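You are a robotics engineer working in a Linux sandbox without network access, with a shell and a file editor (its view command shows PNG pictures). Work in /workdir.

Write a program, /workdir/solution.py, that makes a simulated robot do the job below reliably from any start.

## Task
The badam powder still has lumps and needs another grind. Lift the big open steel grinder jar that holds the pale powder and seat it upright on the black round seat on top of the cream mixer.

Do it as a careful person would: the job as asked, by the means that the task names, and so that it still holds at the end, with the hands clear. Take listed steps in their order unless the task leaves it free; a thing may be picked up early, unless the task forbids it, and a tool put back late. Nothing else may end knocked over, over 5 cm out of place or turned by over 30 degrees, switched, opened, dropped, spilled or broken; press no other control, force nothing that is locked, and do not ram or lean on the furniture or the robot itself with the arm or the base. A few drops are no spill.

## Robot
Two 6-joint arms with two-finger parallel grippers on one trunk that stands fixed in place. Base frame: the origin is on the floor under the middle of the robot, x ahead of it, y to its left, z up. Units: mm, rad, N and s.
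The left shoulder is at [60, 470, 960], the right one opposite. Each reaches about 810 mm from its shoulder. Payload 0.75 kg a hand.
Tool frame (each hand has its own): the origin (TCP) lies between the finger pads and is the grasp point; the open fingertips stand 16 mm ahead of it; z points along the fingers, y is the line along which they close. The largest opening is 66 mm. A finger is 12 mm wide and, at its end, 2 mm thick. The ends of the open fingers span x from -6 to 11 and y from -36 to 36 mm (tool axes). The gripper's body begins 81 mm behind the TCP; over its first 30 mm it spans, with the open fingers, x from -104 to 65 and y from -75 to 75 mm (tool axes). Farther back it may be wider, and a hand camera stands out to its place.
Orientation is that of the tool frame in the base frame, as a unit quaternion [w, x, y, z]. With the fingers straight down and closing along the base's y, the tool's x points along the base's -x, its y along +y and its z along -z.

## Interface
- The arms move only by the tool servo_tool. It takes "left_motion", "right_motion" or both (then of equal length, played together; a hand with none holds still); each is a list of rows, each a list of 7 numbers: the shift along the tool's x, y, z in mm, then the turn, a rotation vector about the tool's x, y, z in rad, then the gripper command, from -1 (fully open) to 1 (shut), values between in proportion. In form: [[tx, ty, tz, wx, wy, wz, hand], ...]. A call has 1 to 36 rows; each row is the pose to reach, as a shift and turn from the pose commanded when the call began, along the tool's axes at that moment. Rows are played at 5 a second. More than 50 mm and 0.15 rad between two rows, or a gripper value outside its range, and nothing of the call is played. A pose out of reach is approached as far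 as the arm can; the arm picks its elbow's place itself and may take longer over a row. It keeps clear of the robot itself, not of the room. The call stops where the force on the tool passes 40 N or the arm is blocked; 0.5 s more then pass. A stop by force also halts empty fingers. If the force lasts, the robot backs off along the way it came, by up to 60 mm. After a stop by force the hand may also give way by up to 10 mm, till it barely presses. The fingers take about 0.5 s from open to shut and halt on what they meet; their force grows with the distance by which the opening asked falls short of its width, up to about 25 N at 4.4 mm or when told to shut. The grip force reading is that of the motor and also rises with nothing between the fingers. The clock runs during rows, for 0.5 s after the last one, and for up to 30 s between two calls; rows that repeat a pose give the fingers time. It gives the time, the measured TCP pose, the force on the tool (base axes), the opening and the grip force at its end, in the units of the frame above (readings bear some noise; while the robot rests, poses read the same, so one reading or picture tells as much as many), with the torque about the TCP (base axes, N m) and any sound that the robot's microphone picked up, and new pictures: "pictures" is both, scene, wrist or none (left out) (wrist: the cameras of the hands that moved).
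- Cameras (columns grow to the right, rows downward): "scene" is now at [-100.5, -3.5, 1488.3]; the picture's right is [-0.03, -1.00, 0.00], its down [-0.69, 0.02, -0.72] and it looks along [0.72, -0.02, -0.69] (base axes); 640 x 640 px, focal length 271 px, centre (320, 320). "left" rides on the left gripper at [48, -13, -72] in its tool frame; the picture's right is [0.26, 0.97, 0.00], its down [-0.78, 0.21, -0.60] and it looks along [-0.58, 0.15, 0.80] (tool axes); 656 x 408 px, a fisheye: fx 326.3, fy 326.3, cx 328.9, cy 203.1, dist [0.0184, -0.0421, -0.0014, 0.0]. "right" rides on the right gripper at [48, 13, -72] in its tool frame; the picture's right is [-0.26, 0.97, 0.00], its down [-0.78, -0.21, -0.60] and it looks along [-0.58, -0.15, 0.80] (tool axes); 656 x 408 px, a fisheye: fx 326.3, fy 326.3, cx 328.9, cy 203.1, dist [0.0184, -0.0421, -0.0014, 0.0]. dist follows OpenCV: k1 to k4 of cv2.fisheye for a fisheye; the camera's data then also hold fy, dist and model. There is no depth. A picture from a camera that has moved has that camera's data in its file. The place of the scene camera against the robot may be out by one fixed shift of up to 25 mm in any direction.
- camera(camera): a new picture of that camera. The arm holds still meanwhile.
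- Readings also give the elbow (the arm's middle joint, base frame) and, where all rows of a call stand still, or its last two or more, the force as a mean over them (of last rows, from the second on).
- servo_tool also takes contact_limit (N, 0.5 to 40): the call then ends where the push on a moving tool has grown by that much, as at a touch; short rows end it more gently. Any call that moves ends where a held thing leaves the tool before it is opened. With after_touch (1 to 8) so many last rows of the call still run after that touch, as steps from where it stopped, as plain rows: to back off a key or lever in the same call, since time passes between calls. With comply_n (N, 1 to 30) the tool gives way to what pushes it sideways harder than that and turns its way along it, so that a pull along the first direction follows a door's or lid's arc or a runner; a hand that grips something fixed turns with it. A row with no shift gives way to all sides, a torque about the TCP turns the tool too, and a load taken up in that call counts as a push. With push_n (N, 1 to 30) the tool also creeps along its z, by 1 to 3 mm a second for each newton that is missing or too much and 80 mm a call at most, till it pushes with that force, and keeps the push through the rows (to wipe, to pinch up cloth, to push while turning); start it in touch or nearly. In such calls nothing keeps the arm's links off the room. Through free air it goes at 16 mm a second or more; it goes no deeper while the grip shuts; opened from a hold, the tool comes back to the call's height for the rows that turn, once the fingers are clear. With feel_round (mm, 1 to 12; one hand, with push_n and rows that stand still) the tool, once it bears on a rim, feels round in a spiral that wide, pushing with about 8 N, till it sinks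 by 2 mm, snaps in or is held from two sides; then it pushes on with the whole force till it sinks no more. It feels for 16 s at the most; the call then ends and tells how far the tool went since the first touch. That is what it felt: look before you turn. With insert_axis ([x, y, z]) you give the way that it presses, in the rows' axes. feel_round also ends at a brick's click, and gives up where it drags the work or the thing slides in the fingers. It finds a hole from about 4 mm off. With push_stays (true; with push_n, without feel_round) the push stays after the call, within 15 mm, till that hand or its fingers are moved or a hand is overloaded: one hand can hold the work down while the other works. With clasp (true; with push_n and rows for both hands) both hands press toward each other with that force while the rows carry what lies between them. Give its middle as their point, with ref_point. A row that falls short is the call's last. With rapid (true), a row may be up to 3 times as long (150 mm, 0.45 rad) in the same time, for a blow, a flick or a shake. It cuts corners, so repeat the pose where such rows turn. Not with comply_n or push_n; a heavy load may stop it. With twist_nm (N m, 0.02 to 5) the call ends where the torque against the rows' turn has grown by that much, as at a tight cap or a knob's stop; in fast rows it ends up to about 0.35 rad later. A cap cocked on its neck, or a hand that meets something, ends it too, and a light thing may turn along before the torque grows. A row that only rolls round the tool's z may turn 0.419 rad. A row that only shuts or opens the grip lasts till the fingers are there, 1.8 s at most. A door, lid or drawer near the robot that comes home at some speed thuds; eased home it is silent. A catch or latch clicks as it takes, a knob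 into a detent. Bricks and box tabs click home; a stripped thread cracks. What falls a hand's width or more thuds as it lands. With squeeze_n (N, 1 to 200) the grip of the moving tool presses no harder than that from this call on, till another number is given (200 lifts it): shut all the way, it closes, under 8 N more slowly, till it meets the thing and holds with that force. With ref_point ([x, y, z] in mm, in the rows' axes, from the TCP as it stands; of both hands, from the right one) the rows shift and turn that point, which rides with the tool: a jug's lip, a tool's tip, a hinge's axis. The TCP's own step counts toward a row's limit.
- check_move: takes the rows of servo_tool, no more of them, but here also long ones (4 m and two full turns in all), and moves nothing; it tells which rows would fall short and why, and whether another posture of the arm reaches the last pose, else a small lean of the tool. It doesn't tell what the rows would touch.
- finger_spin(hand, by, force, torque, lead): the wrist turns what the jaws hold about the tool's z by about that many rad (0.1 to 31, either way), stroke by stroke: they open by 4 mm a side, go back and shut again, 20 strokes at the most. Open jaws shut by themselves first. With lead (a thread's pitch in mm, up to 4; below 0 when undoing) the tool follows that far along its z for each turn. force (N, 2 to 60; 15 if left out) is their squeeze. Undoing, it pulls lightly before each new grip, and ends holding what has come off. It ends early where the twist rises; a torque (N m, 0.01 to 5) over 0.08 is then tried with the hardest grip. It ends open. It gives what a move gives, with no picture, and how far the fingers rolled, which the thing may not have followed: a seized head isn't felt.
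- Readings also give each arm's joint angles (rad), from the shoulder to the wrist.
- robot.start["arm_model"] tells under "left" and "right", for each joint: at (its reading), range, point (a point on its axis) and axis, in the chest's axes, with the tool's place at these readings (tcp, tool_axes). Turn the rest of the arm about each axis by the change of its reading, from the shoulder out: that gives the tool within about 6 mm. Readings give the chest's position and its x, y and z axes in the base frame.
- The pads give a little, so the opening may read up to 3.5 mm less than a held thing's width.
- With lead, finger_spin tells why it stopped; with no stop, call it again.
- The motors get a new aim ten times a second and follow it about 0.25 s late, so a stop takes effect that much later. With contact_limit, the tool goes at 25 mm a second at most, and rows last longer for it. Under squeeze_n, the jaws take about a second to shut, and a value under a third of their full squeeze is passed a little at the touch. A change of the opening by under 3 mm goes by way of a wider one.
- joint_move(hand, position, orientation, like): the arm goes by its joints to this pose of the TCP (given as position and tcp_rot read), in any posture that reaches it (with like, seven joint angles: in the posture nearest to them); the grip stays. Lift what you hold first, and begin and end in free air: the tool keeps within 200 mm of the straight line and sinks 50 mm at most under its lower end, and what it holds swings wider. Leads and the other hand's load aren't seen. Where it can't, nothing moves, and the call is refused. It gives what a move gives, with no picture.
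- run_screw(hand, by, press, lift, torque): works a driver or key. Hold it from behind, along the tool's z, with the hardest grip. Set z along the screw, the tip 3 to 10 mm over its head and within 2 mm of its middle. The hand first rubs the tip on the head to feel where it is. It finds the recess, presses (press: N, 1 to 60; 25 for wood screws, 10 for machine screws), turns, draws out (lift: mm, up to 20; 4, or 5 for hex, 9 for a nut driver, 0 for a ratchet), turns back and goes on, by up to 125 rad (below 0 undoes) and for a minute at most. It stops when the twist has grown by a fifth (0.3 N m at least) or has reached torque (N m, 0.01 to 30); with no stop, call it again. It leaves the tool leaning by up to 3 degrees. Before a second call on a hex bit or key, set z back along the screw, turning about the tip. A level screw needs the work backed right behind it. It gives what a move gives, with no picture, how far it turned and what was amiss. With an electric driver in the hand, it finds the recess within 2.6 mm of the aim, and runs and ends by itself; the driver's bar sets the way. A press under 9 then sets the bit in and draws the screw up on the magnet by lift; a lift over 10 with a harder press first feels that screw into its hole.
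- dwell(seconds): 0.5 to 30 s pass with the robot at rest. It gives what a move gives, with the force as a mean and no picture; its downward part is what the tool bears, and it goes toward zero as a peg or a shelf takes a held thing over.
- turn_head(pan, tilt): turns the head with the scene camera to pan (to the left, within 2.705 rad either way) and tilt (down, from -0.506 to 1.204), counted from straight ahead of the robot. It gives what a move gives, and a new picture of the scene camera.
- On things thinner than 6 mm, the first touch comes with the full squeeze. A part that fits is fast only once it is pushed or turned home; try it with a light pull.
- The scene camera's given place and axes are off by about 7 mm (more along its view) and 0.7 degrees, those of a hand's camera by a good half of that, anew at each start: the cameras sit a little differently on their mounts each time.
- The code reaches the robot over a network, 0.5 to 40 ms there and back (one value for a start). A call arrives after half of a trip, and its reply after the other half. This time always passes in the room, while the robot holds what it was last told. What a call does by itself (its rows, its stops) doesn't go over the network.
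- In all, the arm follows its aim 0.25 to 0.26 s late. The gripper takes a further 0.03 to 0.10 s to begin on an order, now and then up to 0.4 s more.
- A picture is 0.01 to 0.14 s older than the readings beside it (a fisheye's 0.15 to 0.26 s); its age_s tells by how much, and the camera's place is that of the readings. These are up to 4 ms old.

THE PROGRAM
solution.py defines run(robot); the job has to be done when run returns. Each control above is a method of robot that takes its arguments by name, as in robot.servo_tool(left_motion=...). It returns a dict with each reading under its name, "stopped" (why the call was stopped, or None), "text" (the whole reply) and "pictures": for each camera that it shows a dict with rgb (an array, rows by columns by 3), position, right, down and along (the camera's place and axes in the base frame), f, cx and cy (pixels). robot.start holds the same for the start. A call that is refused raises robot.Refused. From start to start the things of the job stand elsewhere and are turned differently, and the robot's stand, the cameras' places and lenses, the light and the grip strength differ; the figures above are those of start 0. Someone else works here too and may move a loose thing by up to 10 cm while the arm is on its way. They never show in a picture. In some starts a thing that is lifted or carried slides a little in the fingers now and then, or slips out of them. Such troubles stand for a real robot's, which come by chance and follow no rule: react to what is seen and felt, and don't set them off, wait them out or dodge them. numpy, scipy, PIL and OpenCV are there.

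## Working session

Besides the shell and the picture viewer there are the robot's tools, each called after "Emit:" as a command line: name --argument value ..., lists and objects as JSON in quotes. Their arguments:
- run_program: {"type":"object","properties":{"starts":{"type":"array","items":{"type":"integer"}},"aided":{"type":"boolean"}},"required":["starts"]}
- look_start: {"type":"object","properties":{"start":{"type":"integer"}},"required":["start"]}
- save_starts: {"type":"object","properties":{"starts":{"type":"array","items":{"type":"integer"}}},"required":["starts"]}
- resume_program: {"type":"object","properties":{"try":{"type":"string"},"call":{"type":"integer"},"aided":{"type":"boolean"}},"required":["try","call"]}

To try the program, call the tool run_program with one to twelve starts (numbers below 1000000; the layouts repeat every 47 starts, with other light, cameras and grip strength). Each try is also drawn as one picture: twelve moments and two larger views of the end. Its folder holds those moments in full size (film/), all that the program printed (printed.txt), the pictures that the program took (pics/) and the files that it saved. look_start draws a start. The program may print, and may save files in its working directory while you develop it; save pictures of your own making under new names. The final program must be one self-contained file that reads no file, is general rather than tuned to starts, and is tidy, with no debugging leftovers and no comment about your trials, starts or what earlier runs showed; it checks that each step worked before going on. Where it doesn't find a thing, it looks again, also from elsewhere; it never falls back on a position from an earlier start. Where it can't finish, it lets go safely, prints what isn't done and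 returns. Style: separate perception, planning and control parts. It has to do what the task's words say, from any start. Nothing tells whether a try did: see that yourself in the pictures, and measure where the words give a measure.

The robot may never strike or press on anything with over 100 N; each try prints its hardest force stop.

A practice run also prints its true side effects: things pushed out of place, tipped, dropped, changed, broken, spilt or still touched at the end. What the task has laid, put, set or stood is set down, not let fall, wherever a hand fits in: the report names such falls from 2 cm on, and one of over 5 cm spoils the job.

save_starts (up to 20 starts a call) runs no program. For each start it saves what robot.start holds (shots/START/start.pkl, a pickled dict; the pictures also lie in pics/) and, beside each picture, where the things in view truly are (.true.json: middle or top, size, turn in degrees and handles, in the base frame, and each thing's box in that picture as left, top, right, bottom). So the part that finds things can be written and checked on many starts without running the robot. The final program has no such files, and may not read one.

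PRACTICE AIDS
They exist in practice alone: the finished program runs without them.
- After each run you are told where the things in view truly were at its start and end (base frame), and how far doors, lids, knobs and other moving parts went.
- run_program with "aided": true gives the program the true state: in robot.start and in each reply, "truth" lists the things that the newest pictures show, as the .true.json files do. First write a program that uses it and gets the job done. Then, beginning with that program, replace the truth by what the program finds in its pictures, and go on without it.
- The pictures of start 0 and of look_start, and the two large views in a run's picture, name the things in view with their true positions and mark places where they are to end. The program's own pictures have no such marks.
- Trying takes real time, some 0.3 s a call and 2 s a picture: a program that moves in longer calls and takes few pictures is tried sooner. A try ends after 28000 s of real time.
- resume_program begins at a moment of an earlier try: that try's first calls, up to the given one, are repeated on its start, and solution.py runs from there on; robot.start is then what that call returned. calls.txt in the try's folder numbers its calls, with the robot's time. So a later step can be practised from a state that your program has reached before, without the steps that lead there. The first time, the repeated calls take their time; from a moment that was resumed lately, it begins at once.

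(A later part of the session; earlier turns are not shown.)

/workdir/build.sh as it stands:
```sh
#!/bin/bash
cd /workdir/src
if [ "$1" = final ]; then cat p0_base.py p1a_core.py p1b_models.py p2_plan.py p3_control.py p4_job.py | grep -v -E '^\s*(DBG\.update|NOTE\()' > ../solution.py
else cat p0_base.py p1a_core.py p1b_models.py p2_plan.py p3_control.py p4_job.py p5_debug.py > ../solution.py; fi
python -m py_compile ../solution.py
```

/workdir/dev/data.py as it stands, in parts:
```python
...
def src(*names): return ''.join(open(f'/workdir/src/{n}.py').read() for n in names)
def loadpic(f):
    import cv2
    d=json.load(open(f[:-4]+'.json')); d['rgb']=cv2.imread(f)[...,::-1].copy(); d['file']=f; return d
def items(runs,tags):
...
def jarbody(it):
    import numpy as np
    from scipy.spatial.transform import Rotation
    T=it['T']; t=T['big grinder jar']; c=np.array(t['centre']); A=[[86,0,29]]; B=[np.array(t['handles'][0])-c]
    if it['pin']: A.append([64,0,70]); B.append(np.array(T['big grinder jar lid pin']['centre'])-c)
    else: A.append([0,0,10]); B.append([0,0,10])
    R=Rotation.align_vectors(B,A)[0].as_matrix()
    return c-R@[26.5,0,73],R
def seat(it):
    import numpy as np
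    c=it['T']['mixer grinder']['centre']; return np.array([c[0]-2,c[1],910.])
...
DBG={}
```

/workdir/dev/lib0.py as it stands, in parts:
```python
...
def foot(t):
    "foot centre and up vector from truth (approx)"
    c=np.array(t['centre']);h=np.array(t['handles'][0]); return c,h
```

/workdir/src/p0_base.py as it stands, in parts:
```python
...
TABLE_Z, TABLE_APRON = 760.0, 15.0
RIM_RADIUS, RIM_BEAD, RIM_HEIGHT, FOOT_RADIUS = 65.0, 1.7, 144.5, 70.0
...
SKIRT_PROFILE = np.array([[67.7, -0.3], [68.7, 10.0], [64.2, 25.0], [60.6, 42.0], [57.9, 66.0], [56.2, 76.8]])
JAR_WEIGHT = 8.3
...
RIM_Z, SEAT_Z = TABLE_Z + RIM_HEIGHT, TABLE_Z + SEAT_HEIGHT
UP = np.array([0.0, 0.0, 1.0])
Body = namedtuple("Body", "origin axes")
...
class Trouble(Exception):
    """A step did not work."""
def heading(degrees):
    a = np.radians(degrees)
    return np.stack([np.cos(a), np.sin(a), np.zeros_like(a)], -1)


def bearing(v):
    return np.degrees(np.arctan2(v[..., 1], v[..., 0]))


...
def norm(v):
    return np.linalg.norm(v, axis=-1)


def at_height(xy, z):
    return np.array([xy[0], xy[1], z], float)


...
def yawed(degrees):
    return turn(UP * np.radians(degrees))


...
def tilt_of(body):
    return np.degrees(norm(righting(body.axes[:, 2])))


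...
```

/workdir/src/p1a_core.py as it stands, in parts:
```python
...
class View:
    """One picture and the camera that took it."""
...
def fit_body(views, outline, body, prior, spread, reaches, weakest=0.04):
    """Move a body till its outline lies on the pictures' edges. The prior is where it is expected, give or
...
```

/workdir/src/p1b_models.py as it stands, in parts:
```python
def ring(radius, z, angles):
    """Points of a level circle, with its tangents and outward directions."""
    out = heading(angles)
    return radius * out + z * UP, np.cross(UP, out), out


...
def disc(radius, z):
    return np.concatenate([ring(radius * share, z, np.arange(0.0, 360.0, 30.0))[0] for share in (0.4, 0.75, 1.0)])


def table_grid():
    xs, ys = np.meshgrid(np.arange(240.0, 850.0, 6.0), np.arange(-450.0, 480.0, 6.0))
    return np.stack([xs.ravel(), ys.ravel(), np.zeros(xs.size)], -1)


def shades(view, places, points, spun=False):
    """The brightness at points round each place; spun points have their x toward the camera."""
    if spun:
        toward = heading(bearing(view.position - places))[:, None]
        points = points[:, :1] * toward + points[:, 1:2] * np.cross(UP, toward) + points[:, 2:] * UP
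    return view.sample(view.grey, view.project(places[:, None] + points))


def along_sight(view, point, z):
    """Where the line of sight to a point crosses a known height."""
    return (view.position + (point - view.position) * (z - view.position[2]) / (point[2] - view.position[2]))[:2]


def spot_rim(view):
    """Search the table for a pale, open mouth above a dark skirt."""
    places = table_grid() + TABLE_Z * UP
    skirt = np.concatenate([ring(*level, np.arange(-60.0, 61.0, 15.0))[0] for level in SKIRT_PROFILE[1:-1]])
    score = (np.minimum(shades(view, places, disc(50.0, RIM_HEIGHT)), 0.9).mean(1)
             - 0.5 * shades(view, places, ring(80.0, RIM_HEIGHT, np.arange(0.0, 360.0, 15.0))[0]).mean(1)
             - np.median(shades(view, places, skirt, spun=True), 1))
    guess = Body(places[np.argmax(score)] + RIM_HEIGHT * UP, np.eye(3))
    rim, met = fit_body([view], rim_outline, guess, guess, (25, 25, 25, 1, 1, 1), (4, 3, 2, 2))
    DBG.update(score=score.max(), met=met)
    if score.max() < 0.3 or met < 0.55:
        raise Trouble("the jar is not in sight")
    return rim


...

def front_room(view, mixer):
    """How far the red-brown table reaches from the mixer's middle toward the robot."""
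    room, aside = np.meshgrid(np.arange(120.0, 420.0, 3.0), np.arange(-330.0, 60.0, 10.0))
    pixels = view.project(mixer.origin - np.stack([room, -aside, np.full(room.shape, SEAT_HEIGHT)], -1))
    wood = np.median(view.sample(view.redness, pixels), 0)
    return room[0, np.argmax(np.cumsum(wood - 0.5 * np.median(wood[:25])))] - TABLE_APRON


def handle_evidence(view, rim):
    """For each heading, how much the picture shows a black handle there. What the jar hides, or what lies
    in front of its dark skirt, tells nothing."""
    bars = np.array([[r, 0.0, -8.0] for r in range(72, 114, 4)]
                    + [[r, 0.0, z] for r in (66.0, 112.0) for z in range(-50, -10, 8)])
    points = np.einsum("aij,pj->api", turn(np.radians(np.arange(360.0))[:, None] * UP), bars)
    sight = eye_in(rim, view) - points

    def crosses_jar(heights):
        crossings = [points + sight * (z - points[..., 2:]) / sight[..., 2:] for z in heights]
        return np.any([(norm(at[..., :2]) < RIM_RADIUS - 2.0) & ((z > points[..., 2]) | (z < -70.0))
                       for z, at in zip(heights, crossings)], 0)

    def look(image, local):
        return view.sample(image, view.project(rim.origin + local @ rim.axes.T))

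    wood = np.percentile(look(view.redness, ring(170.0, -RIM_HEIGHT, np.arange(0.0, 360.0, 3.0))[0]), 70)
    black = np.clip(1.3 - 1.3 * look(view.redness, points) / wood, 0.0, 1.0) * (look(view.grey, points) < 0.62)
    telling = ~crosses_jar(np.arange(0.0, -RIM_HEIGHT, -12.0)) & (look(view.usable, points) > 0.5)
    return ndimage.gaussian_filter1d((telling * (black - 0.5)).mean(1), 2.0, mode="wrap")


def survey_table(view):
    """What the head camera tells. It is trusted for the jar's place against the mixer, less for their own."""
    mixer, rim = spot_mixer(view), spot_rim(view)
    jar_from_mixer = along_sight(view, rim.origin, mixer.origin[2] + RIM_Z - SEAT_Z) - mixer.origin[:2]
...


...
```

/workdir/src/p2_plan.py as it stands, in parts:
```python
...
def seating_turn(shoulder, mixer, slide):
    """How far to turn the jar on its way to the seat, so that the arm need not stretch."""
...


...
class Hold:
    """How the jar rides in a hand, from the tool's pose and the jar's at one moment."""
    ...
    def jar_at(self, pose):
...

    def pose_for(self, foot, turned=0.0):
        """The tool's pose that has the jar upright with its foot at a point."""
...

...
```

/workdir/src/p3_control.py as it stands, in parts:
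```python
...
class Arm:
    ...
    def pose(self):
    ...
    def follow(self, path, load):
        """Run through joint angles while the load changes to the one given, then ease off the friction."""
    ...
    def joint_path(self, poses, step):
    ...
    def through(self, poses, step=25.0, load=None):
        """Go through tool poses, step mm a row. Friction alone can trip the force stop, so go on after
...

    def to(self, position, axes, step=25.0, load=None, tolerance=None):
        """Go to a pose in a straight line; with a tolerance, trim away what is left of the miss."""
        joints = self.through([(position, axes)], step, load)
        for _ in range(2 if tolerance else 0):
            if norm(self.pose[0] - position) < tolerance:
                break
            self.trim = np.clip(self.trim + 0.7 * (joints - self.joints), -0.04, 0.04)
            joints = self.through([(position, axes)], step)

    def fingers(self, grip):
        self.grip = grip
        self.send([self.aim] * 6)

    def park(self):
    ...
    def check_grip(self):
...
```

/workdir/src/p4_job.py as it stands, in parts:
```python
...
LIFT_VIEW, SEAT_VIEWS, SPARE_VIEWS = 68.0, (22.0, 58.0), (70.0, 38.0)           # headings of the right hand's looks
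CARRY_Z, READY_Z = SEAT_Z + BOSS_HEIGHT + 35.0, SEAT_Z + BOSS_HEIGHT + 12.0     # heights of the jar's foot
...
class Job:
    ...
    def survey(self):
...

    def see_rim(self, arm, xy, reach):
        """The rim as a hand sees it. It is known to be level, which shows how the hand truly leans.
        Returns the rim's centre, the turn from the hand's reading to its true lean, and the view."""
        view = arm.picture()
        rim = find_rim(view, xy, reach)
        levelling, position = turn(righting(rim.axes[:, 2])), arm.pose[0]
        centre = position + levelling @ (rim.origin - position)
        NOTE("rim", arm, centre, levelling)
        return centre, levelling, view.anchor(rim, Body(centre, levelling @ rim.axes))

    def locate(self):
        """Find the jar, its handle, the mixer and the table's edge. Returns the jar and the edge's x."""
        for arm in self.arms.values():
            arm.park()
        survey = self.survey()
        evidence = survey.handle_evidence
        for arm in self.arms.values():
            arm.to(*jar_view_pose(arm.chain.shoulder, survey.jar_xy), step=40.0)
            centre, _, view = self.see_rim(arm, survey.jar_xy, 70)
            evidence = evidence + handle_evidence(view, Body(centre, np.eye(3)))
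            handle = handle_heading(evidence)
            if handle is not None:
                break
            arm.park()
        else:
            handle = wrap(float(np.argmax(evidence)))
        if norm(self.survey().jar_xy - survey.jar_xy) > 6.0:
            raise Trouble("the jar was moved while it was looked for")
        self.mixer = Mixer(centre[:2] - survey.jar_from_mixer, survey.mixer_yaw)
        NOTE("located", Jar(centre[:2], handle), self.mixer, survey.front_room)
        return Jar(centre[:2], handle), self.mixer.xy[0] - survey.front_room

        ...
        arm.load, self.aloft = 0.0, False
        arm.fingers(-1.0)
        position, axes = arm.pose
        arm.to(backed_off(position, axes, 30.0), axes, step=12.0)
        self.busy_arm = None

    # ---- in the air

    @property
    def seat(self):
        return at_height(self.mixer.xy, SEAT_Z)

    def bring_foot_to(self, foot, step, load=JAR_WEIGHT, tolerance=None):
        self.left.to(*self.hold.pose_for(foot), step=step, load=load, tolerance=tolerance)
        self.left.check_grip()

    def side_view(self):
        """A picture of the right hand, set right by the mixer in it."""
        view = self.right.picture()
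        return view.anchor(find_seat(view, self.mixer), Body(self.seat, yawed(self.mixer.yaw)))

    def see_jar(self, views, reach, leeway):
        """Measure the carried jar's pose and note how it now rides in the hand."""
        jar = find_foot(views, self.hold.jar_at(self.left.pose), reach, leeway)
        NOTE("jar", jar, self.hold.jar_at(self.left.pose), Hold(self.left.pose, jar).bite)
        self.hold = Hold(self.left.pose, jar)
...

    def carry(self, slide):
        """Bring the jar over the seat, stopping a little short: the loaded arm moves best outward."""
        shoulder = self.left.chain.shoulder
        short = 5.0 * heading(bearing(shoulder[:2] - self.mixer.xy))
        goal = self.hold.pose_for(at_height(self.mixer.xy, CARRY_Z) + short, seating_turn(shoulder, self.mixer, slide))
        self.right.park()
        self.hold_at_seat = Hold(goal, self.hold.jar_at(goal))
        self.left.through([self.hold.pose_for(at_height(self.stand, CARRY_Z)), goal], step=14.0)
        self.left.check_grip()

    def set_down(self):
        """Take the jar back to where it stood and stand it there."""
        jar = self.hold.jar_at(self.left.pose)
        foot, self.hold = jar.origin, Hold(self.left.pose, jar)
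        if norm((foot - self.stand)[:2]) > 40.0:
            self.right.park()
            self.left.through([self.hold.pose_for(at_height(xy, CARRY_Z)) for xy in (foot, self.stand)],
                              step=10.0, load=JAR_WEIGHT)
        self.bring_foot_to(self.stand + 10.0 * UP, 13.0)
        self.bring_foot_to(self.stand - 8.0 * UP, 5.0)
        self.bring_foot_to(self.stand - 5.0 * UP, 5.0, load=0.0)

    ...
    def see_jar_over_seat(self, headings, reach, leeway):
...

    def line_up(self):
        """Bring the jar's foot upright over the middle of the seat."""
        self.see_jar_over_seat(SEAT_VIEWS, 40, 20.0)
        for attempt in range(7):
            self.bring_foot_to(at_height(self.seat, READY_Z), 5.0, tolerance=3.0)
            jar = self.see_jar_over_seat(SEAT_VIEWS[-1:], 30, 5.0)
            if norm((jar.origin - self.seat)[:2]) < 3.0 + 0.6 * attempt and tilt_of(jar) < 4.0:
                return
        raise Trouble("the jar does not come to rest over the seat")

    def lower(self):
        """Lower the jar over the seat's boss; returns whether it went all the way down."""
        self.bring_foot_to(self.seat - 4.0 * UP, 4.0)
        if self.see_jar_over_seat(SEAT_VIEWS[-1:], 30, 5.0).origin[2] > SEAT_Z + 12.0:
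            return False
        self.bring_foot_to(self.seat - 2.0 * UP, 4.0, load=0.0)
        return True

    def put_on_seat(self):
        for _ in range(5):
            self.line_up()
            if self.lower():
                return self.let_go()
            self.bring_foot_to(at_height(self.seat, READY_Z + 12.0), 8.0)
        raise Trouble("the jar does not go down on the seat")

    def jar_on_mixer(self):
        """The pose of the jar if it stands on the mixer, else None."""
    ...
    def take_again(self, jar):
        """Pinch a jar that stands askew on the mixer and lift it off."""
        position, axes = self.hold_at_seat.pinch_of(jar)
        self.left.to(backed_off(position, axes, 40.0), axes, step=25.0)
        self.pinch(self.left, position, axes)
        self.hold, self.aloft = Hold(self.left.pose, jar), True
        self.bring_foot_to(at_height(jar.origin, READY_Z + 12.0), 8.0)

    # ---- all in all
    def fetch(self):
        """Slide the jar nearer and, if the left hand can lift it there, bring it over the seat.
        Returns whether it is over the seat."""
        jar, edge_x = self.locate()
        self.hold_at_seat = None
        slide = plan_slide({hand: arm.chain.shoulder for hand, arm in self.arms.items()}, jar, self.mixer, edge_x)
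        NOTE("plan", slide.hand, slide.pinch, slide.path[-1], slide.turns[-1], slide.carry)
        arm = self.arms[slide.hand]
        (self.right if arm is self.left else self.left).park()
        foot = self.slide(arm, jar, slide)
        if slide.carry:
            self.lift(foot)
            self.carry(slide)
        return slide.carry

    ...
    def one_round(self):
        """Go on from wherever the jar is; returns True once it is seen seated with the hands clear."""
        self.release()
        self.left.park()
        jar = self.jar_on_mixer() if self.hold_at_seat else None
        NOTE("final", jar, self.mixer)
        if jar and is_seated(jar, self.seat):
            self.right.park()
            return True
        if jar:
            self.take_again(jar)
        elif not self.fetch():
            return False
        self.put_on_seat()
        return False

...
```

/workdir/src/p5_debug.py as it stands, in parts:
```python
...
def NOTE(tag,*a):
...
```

View /workdir/runs/027_start4/film.png

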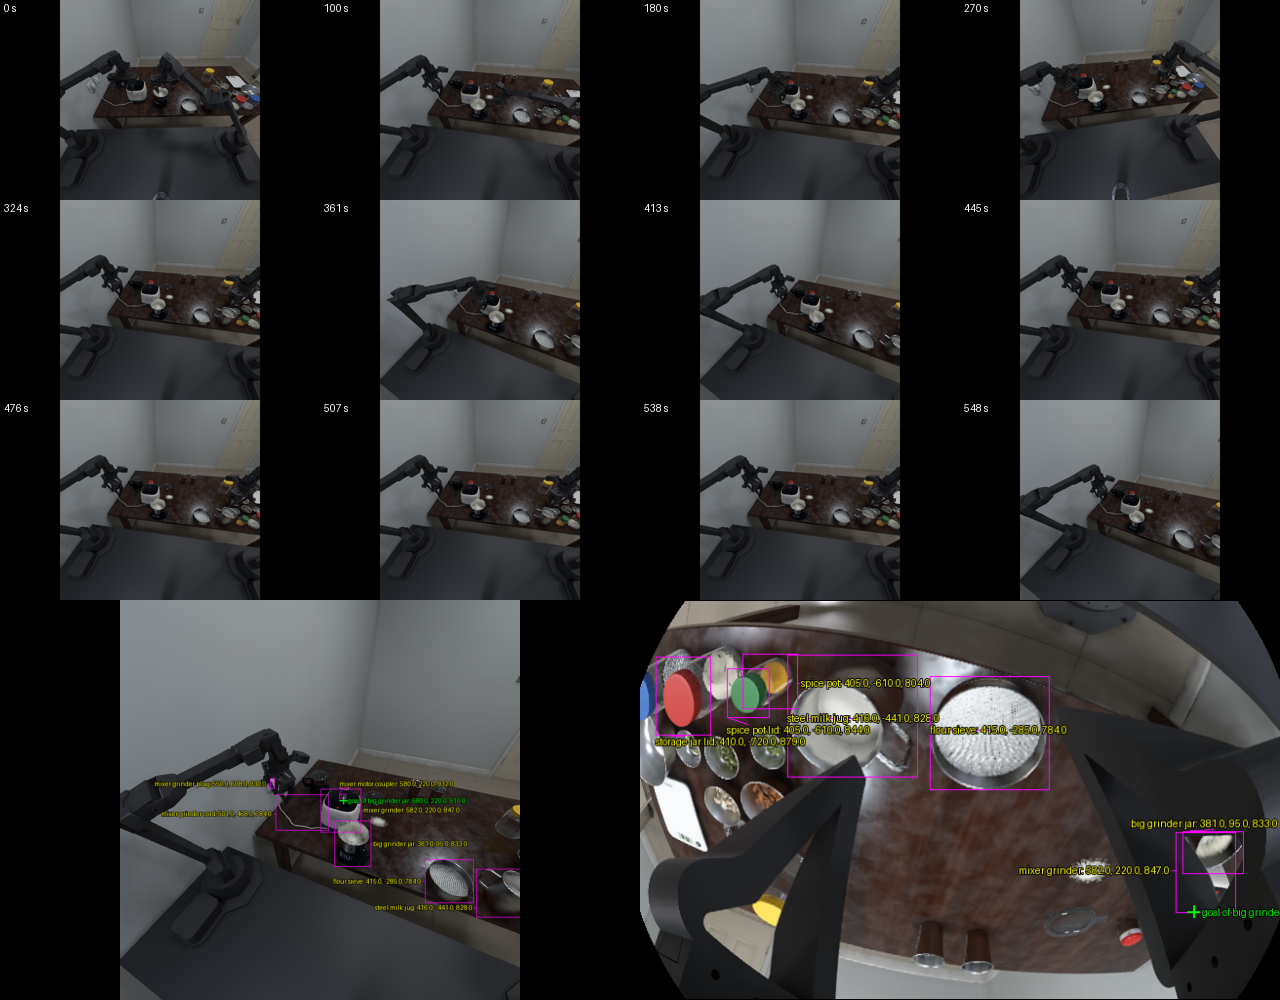

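```bash
cd /workdir; python - <<'E'
s=open('src/p1b_models.py').read()
old=s[s.index("def spot_rim(view):"):s.index("def front_room(view, mixer):")]
s=s.replace(old,'''def best_places(places, score, count=3):
    """The places of the highest scores, well apart."""
    for _ in range(count):
        place = places[np.argmax(score)]
        yield place, score.max()
        score = np.where(norm(places - place) > 40.0, score, -np.inf)


def spot_rim(view):
    """Search the table for a pale, open mouth above a dark skirt."""
    places = table_grid() + TABLE_Z * UP
    skirt = np.concatenate([ring(*level, np.arange(-60.0, 61.0, 15.0))[0] for level in SKIRT_PROFILE[1:-1]])
    scores = (np.minimum(shades(view, places, disc(50.0, RIM_HEIGHT)), 0.9).mean(1)
              - 0.5 * shades(view, places, ring(80.0, RIM_HEIGHT, np.arange(0.0, 360.0, 15.0))[0]).mean(1)
              - np.median(shades(view, places, skirt, spun=True), 1))
    for place, score in best_places(places, scores):
        guess = Body(place + RIM_HEIGHT * UP, np.eye(3))
        rim, met = fit_body([view], rim_outline, guess, guess, (25, 25, 25, 1, 1, 1), (4, 3, 2, 2))
        DBG.update(score=score, met=met)
        if score > 0.28 and met > 0.55:
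            return rim
    raise Trouble("the jar is not in sight")


def spot_mixer(view):
    """Search the table for a cream body between a black top and a dark foot."""
    places, front = table_grid() + SEAT_Z * UP, np.arange(-45.0, 46.0, 15.0)
    wall = np.concatenate([ring(100.0, z, front)[0] for z in (-30.0, -65.0, -100.0)])
    scores = (np.minimum(shades(view, places, wall, spun=True), 0.9).mean(1)
              - shades(view, places, disc(75.0, 0.0)).mean(1)
              - 0.5 * shades(view, places, ring(105.0, -140.0, front)[0], spun=True).mean(1))
    guesses = [Body(place, yawed(yaw)) for place, _ in best_places(places, scores, 4) for yaw in (0.0, -30.0, 30.0)]
    body, met = max((fit_body([view], mixer_outline, guess, guess, (30, 30, 30, 1, 1, 20), (6, 4, 3, 2, 2))
                     for guess in guesses), key=lambda fit: fit[1])
    DBG.update(mscore=scores.max(), mmet=met)
    if met < 0.55:
        raise Trouble("the mixer is not in sight")
    return body


''')
s=s.replace("""    wood = np.percentile(look(view.redness, ring(170.0, -RIM_HEIGHT, np.arange(0.0, 360.0, 3.0))[0]), 70)
""","""    around = ring(170.0, -RIM_HEIGHT, np.arange(0.0, 360.0, 3.0))[0]
    wood = max(np.percentile(look(view.redness, around)[look(view.usable, around) > 0.5], WOOD_SHARE), 0.005)
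""".replace("WOOD_SHARE","75"))
open('src/p1b_models.py','w').write(s)
E
cat > dev/c15.py <<'E'
from data import *
exec(src('p0_base','p1a_core','p1b_models','p2_plan'))
np.set_printoptions(precision=1,suppress=True,linewidth=200)
its=[it for it in items(['025','026','027'],['']) if it['camera']=='scene' and not (it['run']=='027_start4' and it['call']>70)]
for it in its:
    v=View(loadpic(it['file'])); o,R=jarbody(it); s=seat(it); t0=time.time()
    try:
        S=survey_table(v); print(it['run'],it['call'],S.jar_xy-o[:2],S.jar_from_mixer-(o-s)[:2],'%.0f %.0f'%(S.mixer_yaw,S.front_room),{k:round(float(x),2) for k,x in DBG.items()},'%.1fs'%(time.time()-t0))
    except Trouble as t: print(it['run'],it['call'],t,DBG)
    DBG.clear()
E
cd dev; python c15.py; cat c11.py | head -40
```

```text
025_start17 3 [-16.2   4.4] [1.7 0. ] -0 249 {'mscore': 0.41, 'mmet': 1.0, 'score': 0.55, 'met': 0.89} 0.5s
025_start17 6 [-16.1   4.3] [0.8 2.7] -0 249 {'mscore': 0.4, 'mmet': 0.83, 'score': 0.56, 'met': 0.89} 0.5s
025_start2 3 [-10.8  -4.8] [2.5 3.2] 1 249 {'mscore': 0.37, 'mmet': 0.94, 'score': 0.57, 'met': 0.93} 0.5s
025_start2 6 [-10.8  -4.8] [2.5 3.4] 1 249 {'mscore': 0.36, 'mmet': 0.98, 'score': 0.57, 'met': 0.93} 0.5s
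026_start0 3 [-9.1  3.3] [ 0.4 -0.3] 0 246 {'mscore': 0.35, 'mmet': 1.0, 'score': 0.53, 'met': 0.86} 0.4s
026_start0 6 [-9.1  3. ] [-0.1  2.2] -1 246 {'mscore': 0.25, 'mmet': 0.82, 'score': 0.54, 'met': 0.88} 0.4s
026_start1 3 [  2.2 -10. ] [ 1.6 -0.8] 0 249 {'mscore': 0.39, 'mmet': 1.0, 'score': 0.51, 'met': 0.99} 0.4s
026_start1 6 [ 2.  -9.8] [1.  0.9] -0 249 {'mscore': 0.38, 'mmet': 0.94, 'score': 0.53, 'met': 0.97} 0.5s
026_start1 16 [ 4.6 -7.3] [3.3 2.3] 1 249 {'mscore': 0.39, 'mmet': 0.99, 'score': 0.49, 'met': 0.98} 0.5s
026_start1 19 [ 2.7 -9.5] [1.2 1.1] -0 249 {'mscore': 0.32, 'mmet': 0.89, 'score': 0.49, 'met': 0.96} 0.4s
026_start14 3 [-18.1   4.8] [-0.9 -0.6] -1 249 {'mscore': 0.4, 'mmet': 0.98, 'score': 0.55, 'met': 0.96} 0.4s
026_start14 6 [-17.8   4.5] [-1.3  1.7] -0 246 {'mscore': 0.31, 'mmet': 0.84, 'score': 0.55, 'met': 1.0} 0.4s
026_start14 17 [-16.1   4.8] [0.4 0.2] -0 249 {'mscore': 0.4, 'mmet': 1.0, 'score': 0.5, 'met': 0.93} 0.4s
026_start14 20 [-16.2   4.8] [0.3 1.5] -0 249 {'mscore': 0.27, 'mmet': 0.81, 'score': 0.5, 'met': 0.93} 0.4s
026_start3 3 [ 2.5 16.6] [-0.2  0.9] -0 252 {'mscore': 0.41, 'mmet': 1.0, 'score': 0.57, 'met': 0.93} 0.4s
026_start3 6 [ 3.8 14.2] [ 1.  -0.8] 0 252 {'mscore': 0.41, 'mmet': 0.87, 'score': 0.56, 'met': 0.95} 0.5s
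026_start6 3 [11.4  2.5] [-2.5 -0.8] -1 252 {'mscore': 0.41, 'mmet': 0.99, 'score': 0.54, 'met': 0.97} 0.5s
026_start6 6 [11.5  2.6] [-2.6  0. ] -1 252 {'mscore': 0.41, 'mmet': 0.83, 'score': 0.54, 'met': 0.95} 0.5s
026_start8 3 [-7.3 -9.1] [-3.3 -4.9] -1 255 {'mscore': 0.42, 'mmet': 0.99, 'score': 0.57, 'met': 0.97} 0.4s
026_start8 6 [-7.2 -9.1] [-3.5 -4.4] -1 255 {'mscore': 0.41, 'mmet': 0.91, 'score': 0.57, 'met': 0.94} 0.5s
026_start8 17 [-4.8 -6.7] [-3.8 -0.9] -1 255 {'mscore': 0.42, 'mmet': 1.0, 'score': 0.56, 'met': 0.88} 0.5s
026_start8 20 [-4.9 -6.9] [-4.1 -0.5] -2 255 {'mscore': 0.4, 'mmet': 0.85, 'score': 0.57, 'met': 0.92} 0.5s
027_start4 3 [6.2 1.9] [2.8 0.9] 1 249 {'mscore': 0.33, 'mmet': 0.98, 'score': 0.5, 'met': 0.91} 0.5s
027_start4 6 [6.2 2.2] [2.3 2.9] -0 246 {'mscore': 0.31, 'mmet': 0.82, 'score': 0.51, 'met': 0.93} 0.4s
027_start4 50 [ 5.1 -0.6] [-0.5  0.8] 1 252 {'mscore': 0.21, 'mmet': 0.84, 'score': 0.45, 'met': 0.78} 0.5s
027_start4 53 [ 5.3 -0.4] [0.  0.3] 1 252 {'mscore': 0.13, 'mmet': 0.62, 'score': 0.45, 'met': 0.82} 0.4s
027_start4 54 [ 2.8 -4.4] [-1.3  1.2] 1 252 {'mscore': 0.14, 'mmet': 0.73, 'score': 0.43, 'met': 0.83} 0.4s
027_start4 55 the mixer is not in sight {'mscore': np.float32(0.18259625), 'mmet': np.float64(0.3431372549019608)}
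027_start4 66 [ 3.5 -1.1] [-1.8  0.4] 1 252 {'mscore': 0.21, 'mmet': 0.83, 'score': 0.45, 'met': 0.82} 0.4s
027_start4 69 [ 3.8 -1. ] [-1.  -0.4] -1 249 {'mscore': 0.12, 'mmet': 0.6, 'score': 0.47, 'met': 0.93} 0.4s
027_start4 70 [ 2.2 -4.6] [-2.   0.9] 1 252 {'mscore': 0.13, 'mmet': 0.73, 'score': 0.42, 'met': 0.86} 0.4s
027_start5 3 [ 4.5 -3.4] [2.8 0.4] -0 246 {'mscore': 0.35, 'mmet': 0.97, 'score': 0.51, 'met': 0.94} 0.4s
027_start5 6 [ 4.7 -3.4] [2.8 0.7] -0 246 {'mscore': 0.37, 'mmet': 0.92, 'score': 0.52, 'met': 0.97} 0.4s
from data import *
exec(src('p0_base','p1a_core','p1b_models','p2_plan'))
np.set_printoptions(precision=1,suppress=True,linewidth=200)
rng=np.random.default_rng(1)
C={'left':np.array([48,-13,-72.]),'right':np.array([48,13,-72.])}; A={'left':orthonormal(np.array([[.26,.97,0],[-.78,.21,-.6],[-.58,.15,.8]]).T),'right':orthonormal(np.array([[-.26,.97,0],[-.78,-.21,-.6],[-.58,-.15,.8]]).T)}
for it in items(['015','016'],['view','pre']):
    h=it['camera']; v=View(loadpic(it['file']),h); o,R=jarbody(it); Rt=v.axes@A[h].T; p=v.position-Rt@C[h]; out=[]
    for k in range(3):
        try:
            r=find_rim(v,o[:2]+heading(rng.uniform(0,360))[:2]*(35 if it['tag']=='view' else 18),70); L=turn(righting(r.axes[:,2]))
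            out.append('%s %.2f'%(p+L@(r.origin-p)-at_height(o,RIM_Z),DBG['met']))
        except Trouble: out.append('FAIL %.2f'%DBG['met'])
    print(it['run'],it['tag'],h,*out,sep=' | ')
prev=None
for it in items(['015','016'],['hover22','hover58','low','down','end']):
    if it['camera']!='right' or not it['fresh']: continue
    v=View(loadpic(it['file']),'right'); o,R=jarbody(it); s=seat(it); e=heading(rng.uniform(0,360))*12; m=Mixer((s+e)[:2],0.)
    try:
        t0=time.time(); b=find_seat(v,m); mm=DBG['met']; v.anchor(b,Body(s,np.eye(3)))
        j=find_foot([v],Body(o+heading(rng.uniform(0,360))*8+5*UP,np.eye(3)),30,20)
        print(it['run'],it['tag'],'met %.2f %.2f'%(mm,DBG['met']),j.origin-o,np.degrees(righting(j.axes[:,2])),np.degrees(righting(R[:,2])) if it['pin'] else it['T']['big grinder jar']['tilt'],end=' ')
        if it['tag']=='hover58':
            j=find_foot([v,prev],Body(o+heading(rng.uniform(0,360))*8+5*UP,np.eye(3)),30,20); print('two',j.origin-o,np.degrees(righting(j.axes[:,2])),round(DBG['met'],2),end='')
        print(' t%.1f'%(time.time()-t0))
    except Trouble as t: print(it['run'],it['tag'],t,DBG['met'])
    prev=v
```

```bash
cd /workdir; python - <<'E'
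s=open('src/p4_job.py').read()
s=s.replace('''        if norm(self.survey().jar_xy - survey.jar_xy) > 6.0:
            raise Trouble("the jar was moved while it was looked for")
''','''        if self.has_moved(survey):
            raise Trouble("the jar was moved while it was looked for")
''')
s=s.replace('''    def see_rim(self, arm, xy, reach):''','''    def has_moved(self, survey):
        """Whether the head camera now shows the jar elsewhere; a hand in the way tells nothing."""
        view = View(self.robot.camera(camera="scene")["pictures"]["scene"])
        try:
            return norm(along_sight(view, spot_rim(view).origin, RIM_Z) - survey.jar_xy) > 8.0
        except Trouble:
            return False

    def see_rim(self, arm, xy, reach):''')
old=s[s.index("    def carry(self, slide):"):s.index("    def set_down(self):")]
s=s.replace(old,'''    def carry(self, slide):
        """Bring the jar to where its approach to the seat begins."""
        goal = self.hold.pose_for(self.approach, seating_turn(self.left.chain.shoulder, self.mixer, slide))
        self.right.park()
        self.hold_at_seat = Hold(goal, self.hold.jar_at(goal))
        self.left.through([self.hold.pose_for(at_height(self.stand, CARRY_Z)), goal], step=14.0)
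        self.left.check_grip()

''')
s=s.replace('''    def bring_foot_to(self''','''    @property
    def outward(self):
        return heading(bearing(self.seat - self.left.chain.shoulder))

    @property
    def approach(self):
        """Above the seat and a little short of it: the loaded arm moves best downward and outward."""
        return at_height(self.seat, CARRY_Z) - 10.0 * self.outward

    def bring_foot_to(self''')
old=s[s.index("    def line_up(self):"):s.index("    def lower(self):")]
s=s.replace(old,'''    def back_to_approach(self):
        foot = self.hold.jar_at(self.left.pose).origin
        self.left.through([self.hold.pose_for(at_height(foot, max(foot[2], READY_Z))),
                           self.hold.pose_for(self.approach)], step=8.0, load=JAR_WEIGHT)
        self.left.check_grip()

    def line_up(self):
        """Bring the jar's foot upright over the middle of the seat."""
        self.see_jar_over_seat(SEAT_VIEWS, 40, 20.0)
        ready = at_height(self.seat, READY_Z) - self.outward
        for attempt in range(8):
            miss = self.hold.jar_at(self.left.pose).origin - ready
            if miss @ self.outward > 3.0 or miss[2] < -7.0:
                self.back_to_approach()
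            self.bring_foot_to(ready, 5.0, tolerance=3.0)
            jar = self.see_jar_over_seat(SEAT_VIEWS[-1:], 30, 5.0)
            if norm((jar.origin - ready)[:2]) < 3.0 + 0.5 * attempt and tilt_of(jar) < 4.0:
                return
        raise Trouble("the jar does not come to rest over the seat")

''')
s=s.replace('''            self.bring_foot_to(at_height(self.seat, READY_Z + 12.0), 8.0)
        raise''','''            self.back_to_approach()
        raise''')
s=s.replace('''        self.bring_foot_to(at_height(jar.origin, READY_Z + 12.0), 8.0)
''','''        self.back_to_approach()
''')
s=s.replace('''        self.bring_foot_to(self.stand + 10.0 * UP, 13.0)
        self.bring_foot_to(self.stand - 8.0 * UP, 5.0)
        self.bring_foot_to(self.stand - 5.0 * UP, 5.0, load=0.0)''','''        self.bring_foot_to(self.stand + 10.0 * UP, 13.0, tolerance=5.0)
        self.bring_foot_to(self.stand - 10.0 * UP, 5.0)
        self.bring_foot_to(self.stand - 6.0 * UP, 5.0, load=0.0)''')
s=s.replace('''        jar = self.jar_on_mixer() if self.hold_at_seat else None
        NOTE("final", jar, self.mixer)
''','''        jar = self.jar_on_mixer() if self.hold_at_seat else None
        NOTE("final", jar, self.mixer) if jar else None
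''')
s=s.replace('''        jar, edge_x = self.locate()
        self.hold_at_seat = None
''','''        jar, edge_x = self.locate()
        self.hold_at_seat = None
''')
open('src/p4_job.py','w').write(s)

s=open('src/p3_control.py').read()
old=s[s.index("    def to(self, position"):s.index("    def fingers(self")]
s=s.replace(old,'''    def to(self, position, axes, step=25.0, load=None, tolerance=None):
        """Go to a pose in a straight line; with a tolerance, trim away what is left of the miss."""
        joints = self.through([(position, axes)], step, load)
        for _ in range(2 if tolerance else 0):
            if norm(self.pose[0] - position) < tolerance:
                break
            trim, self.trim = self.trim, np.clip(self.trim + 0.7 * (joints - self.joints), -0.03, 0.03)
            if self.follow(self.joint_path([(position, axes)], step), self.load):
                self.trim = trim
                break

''')
open('src/p3_control.py','w').write(s)
E
sed -i 's/^PERCH=1/PERCH=0/' src/p5_debug.py; ./build.sh
```

```text
(no output)
```

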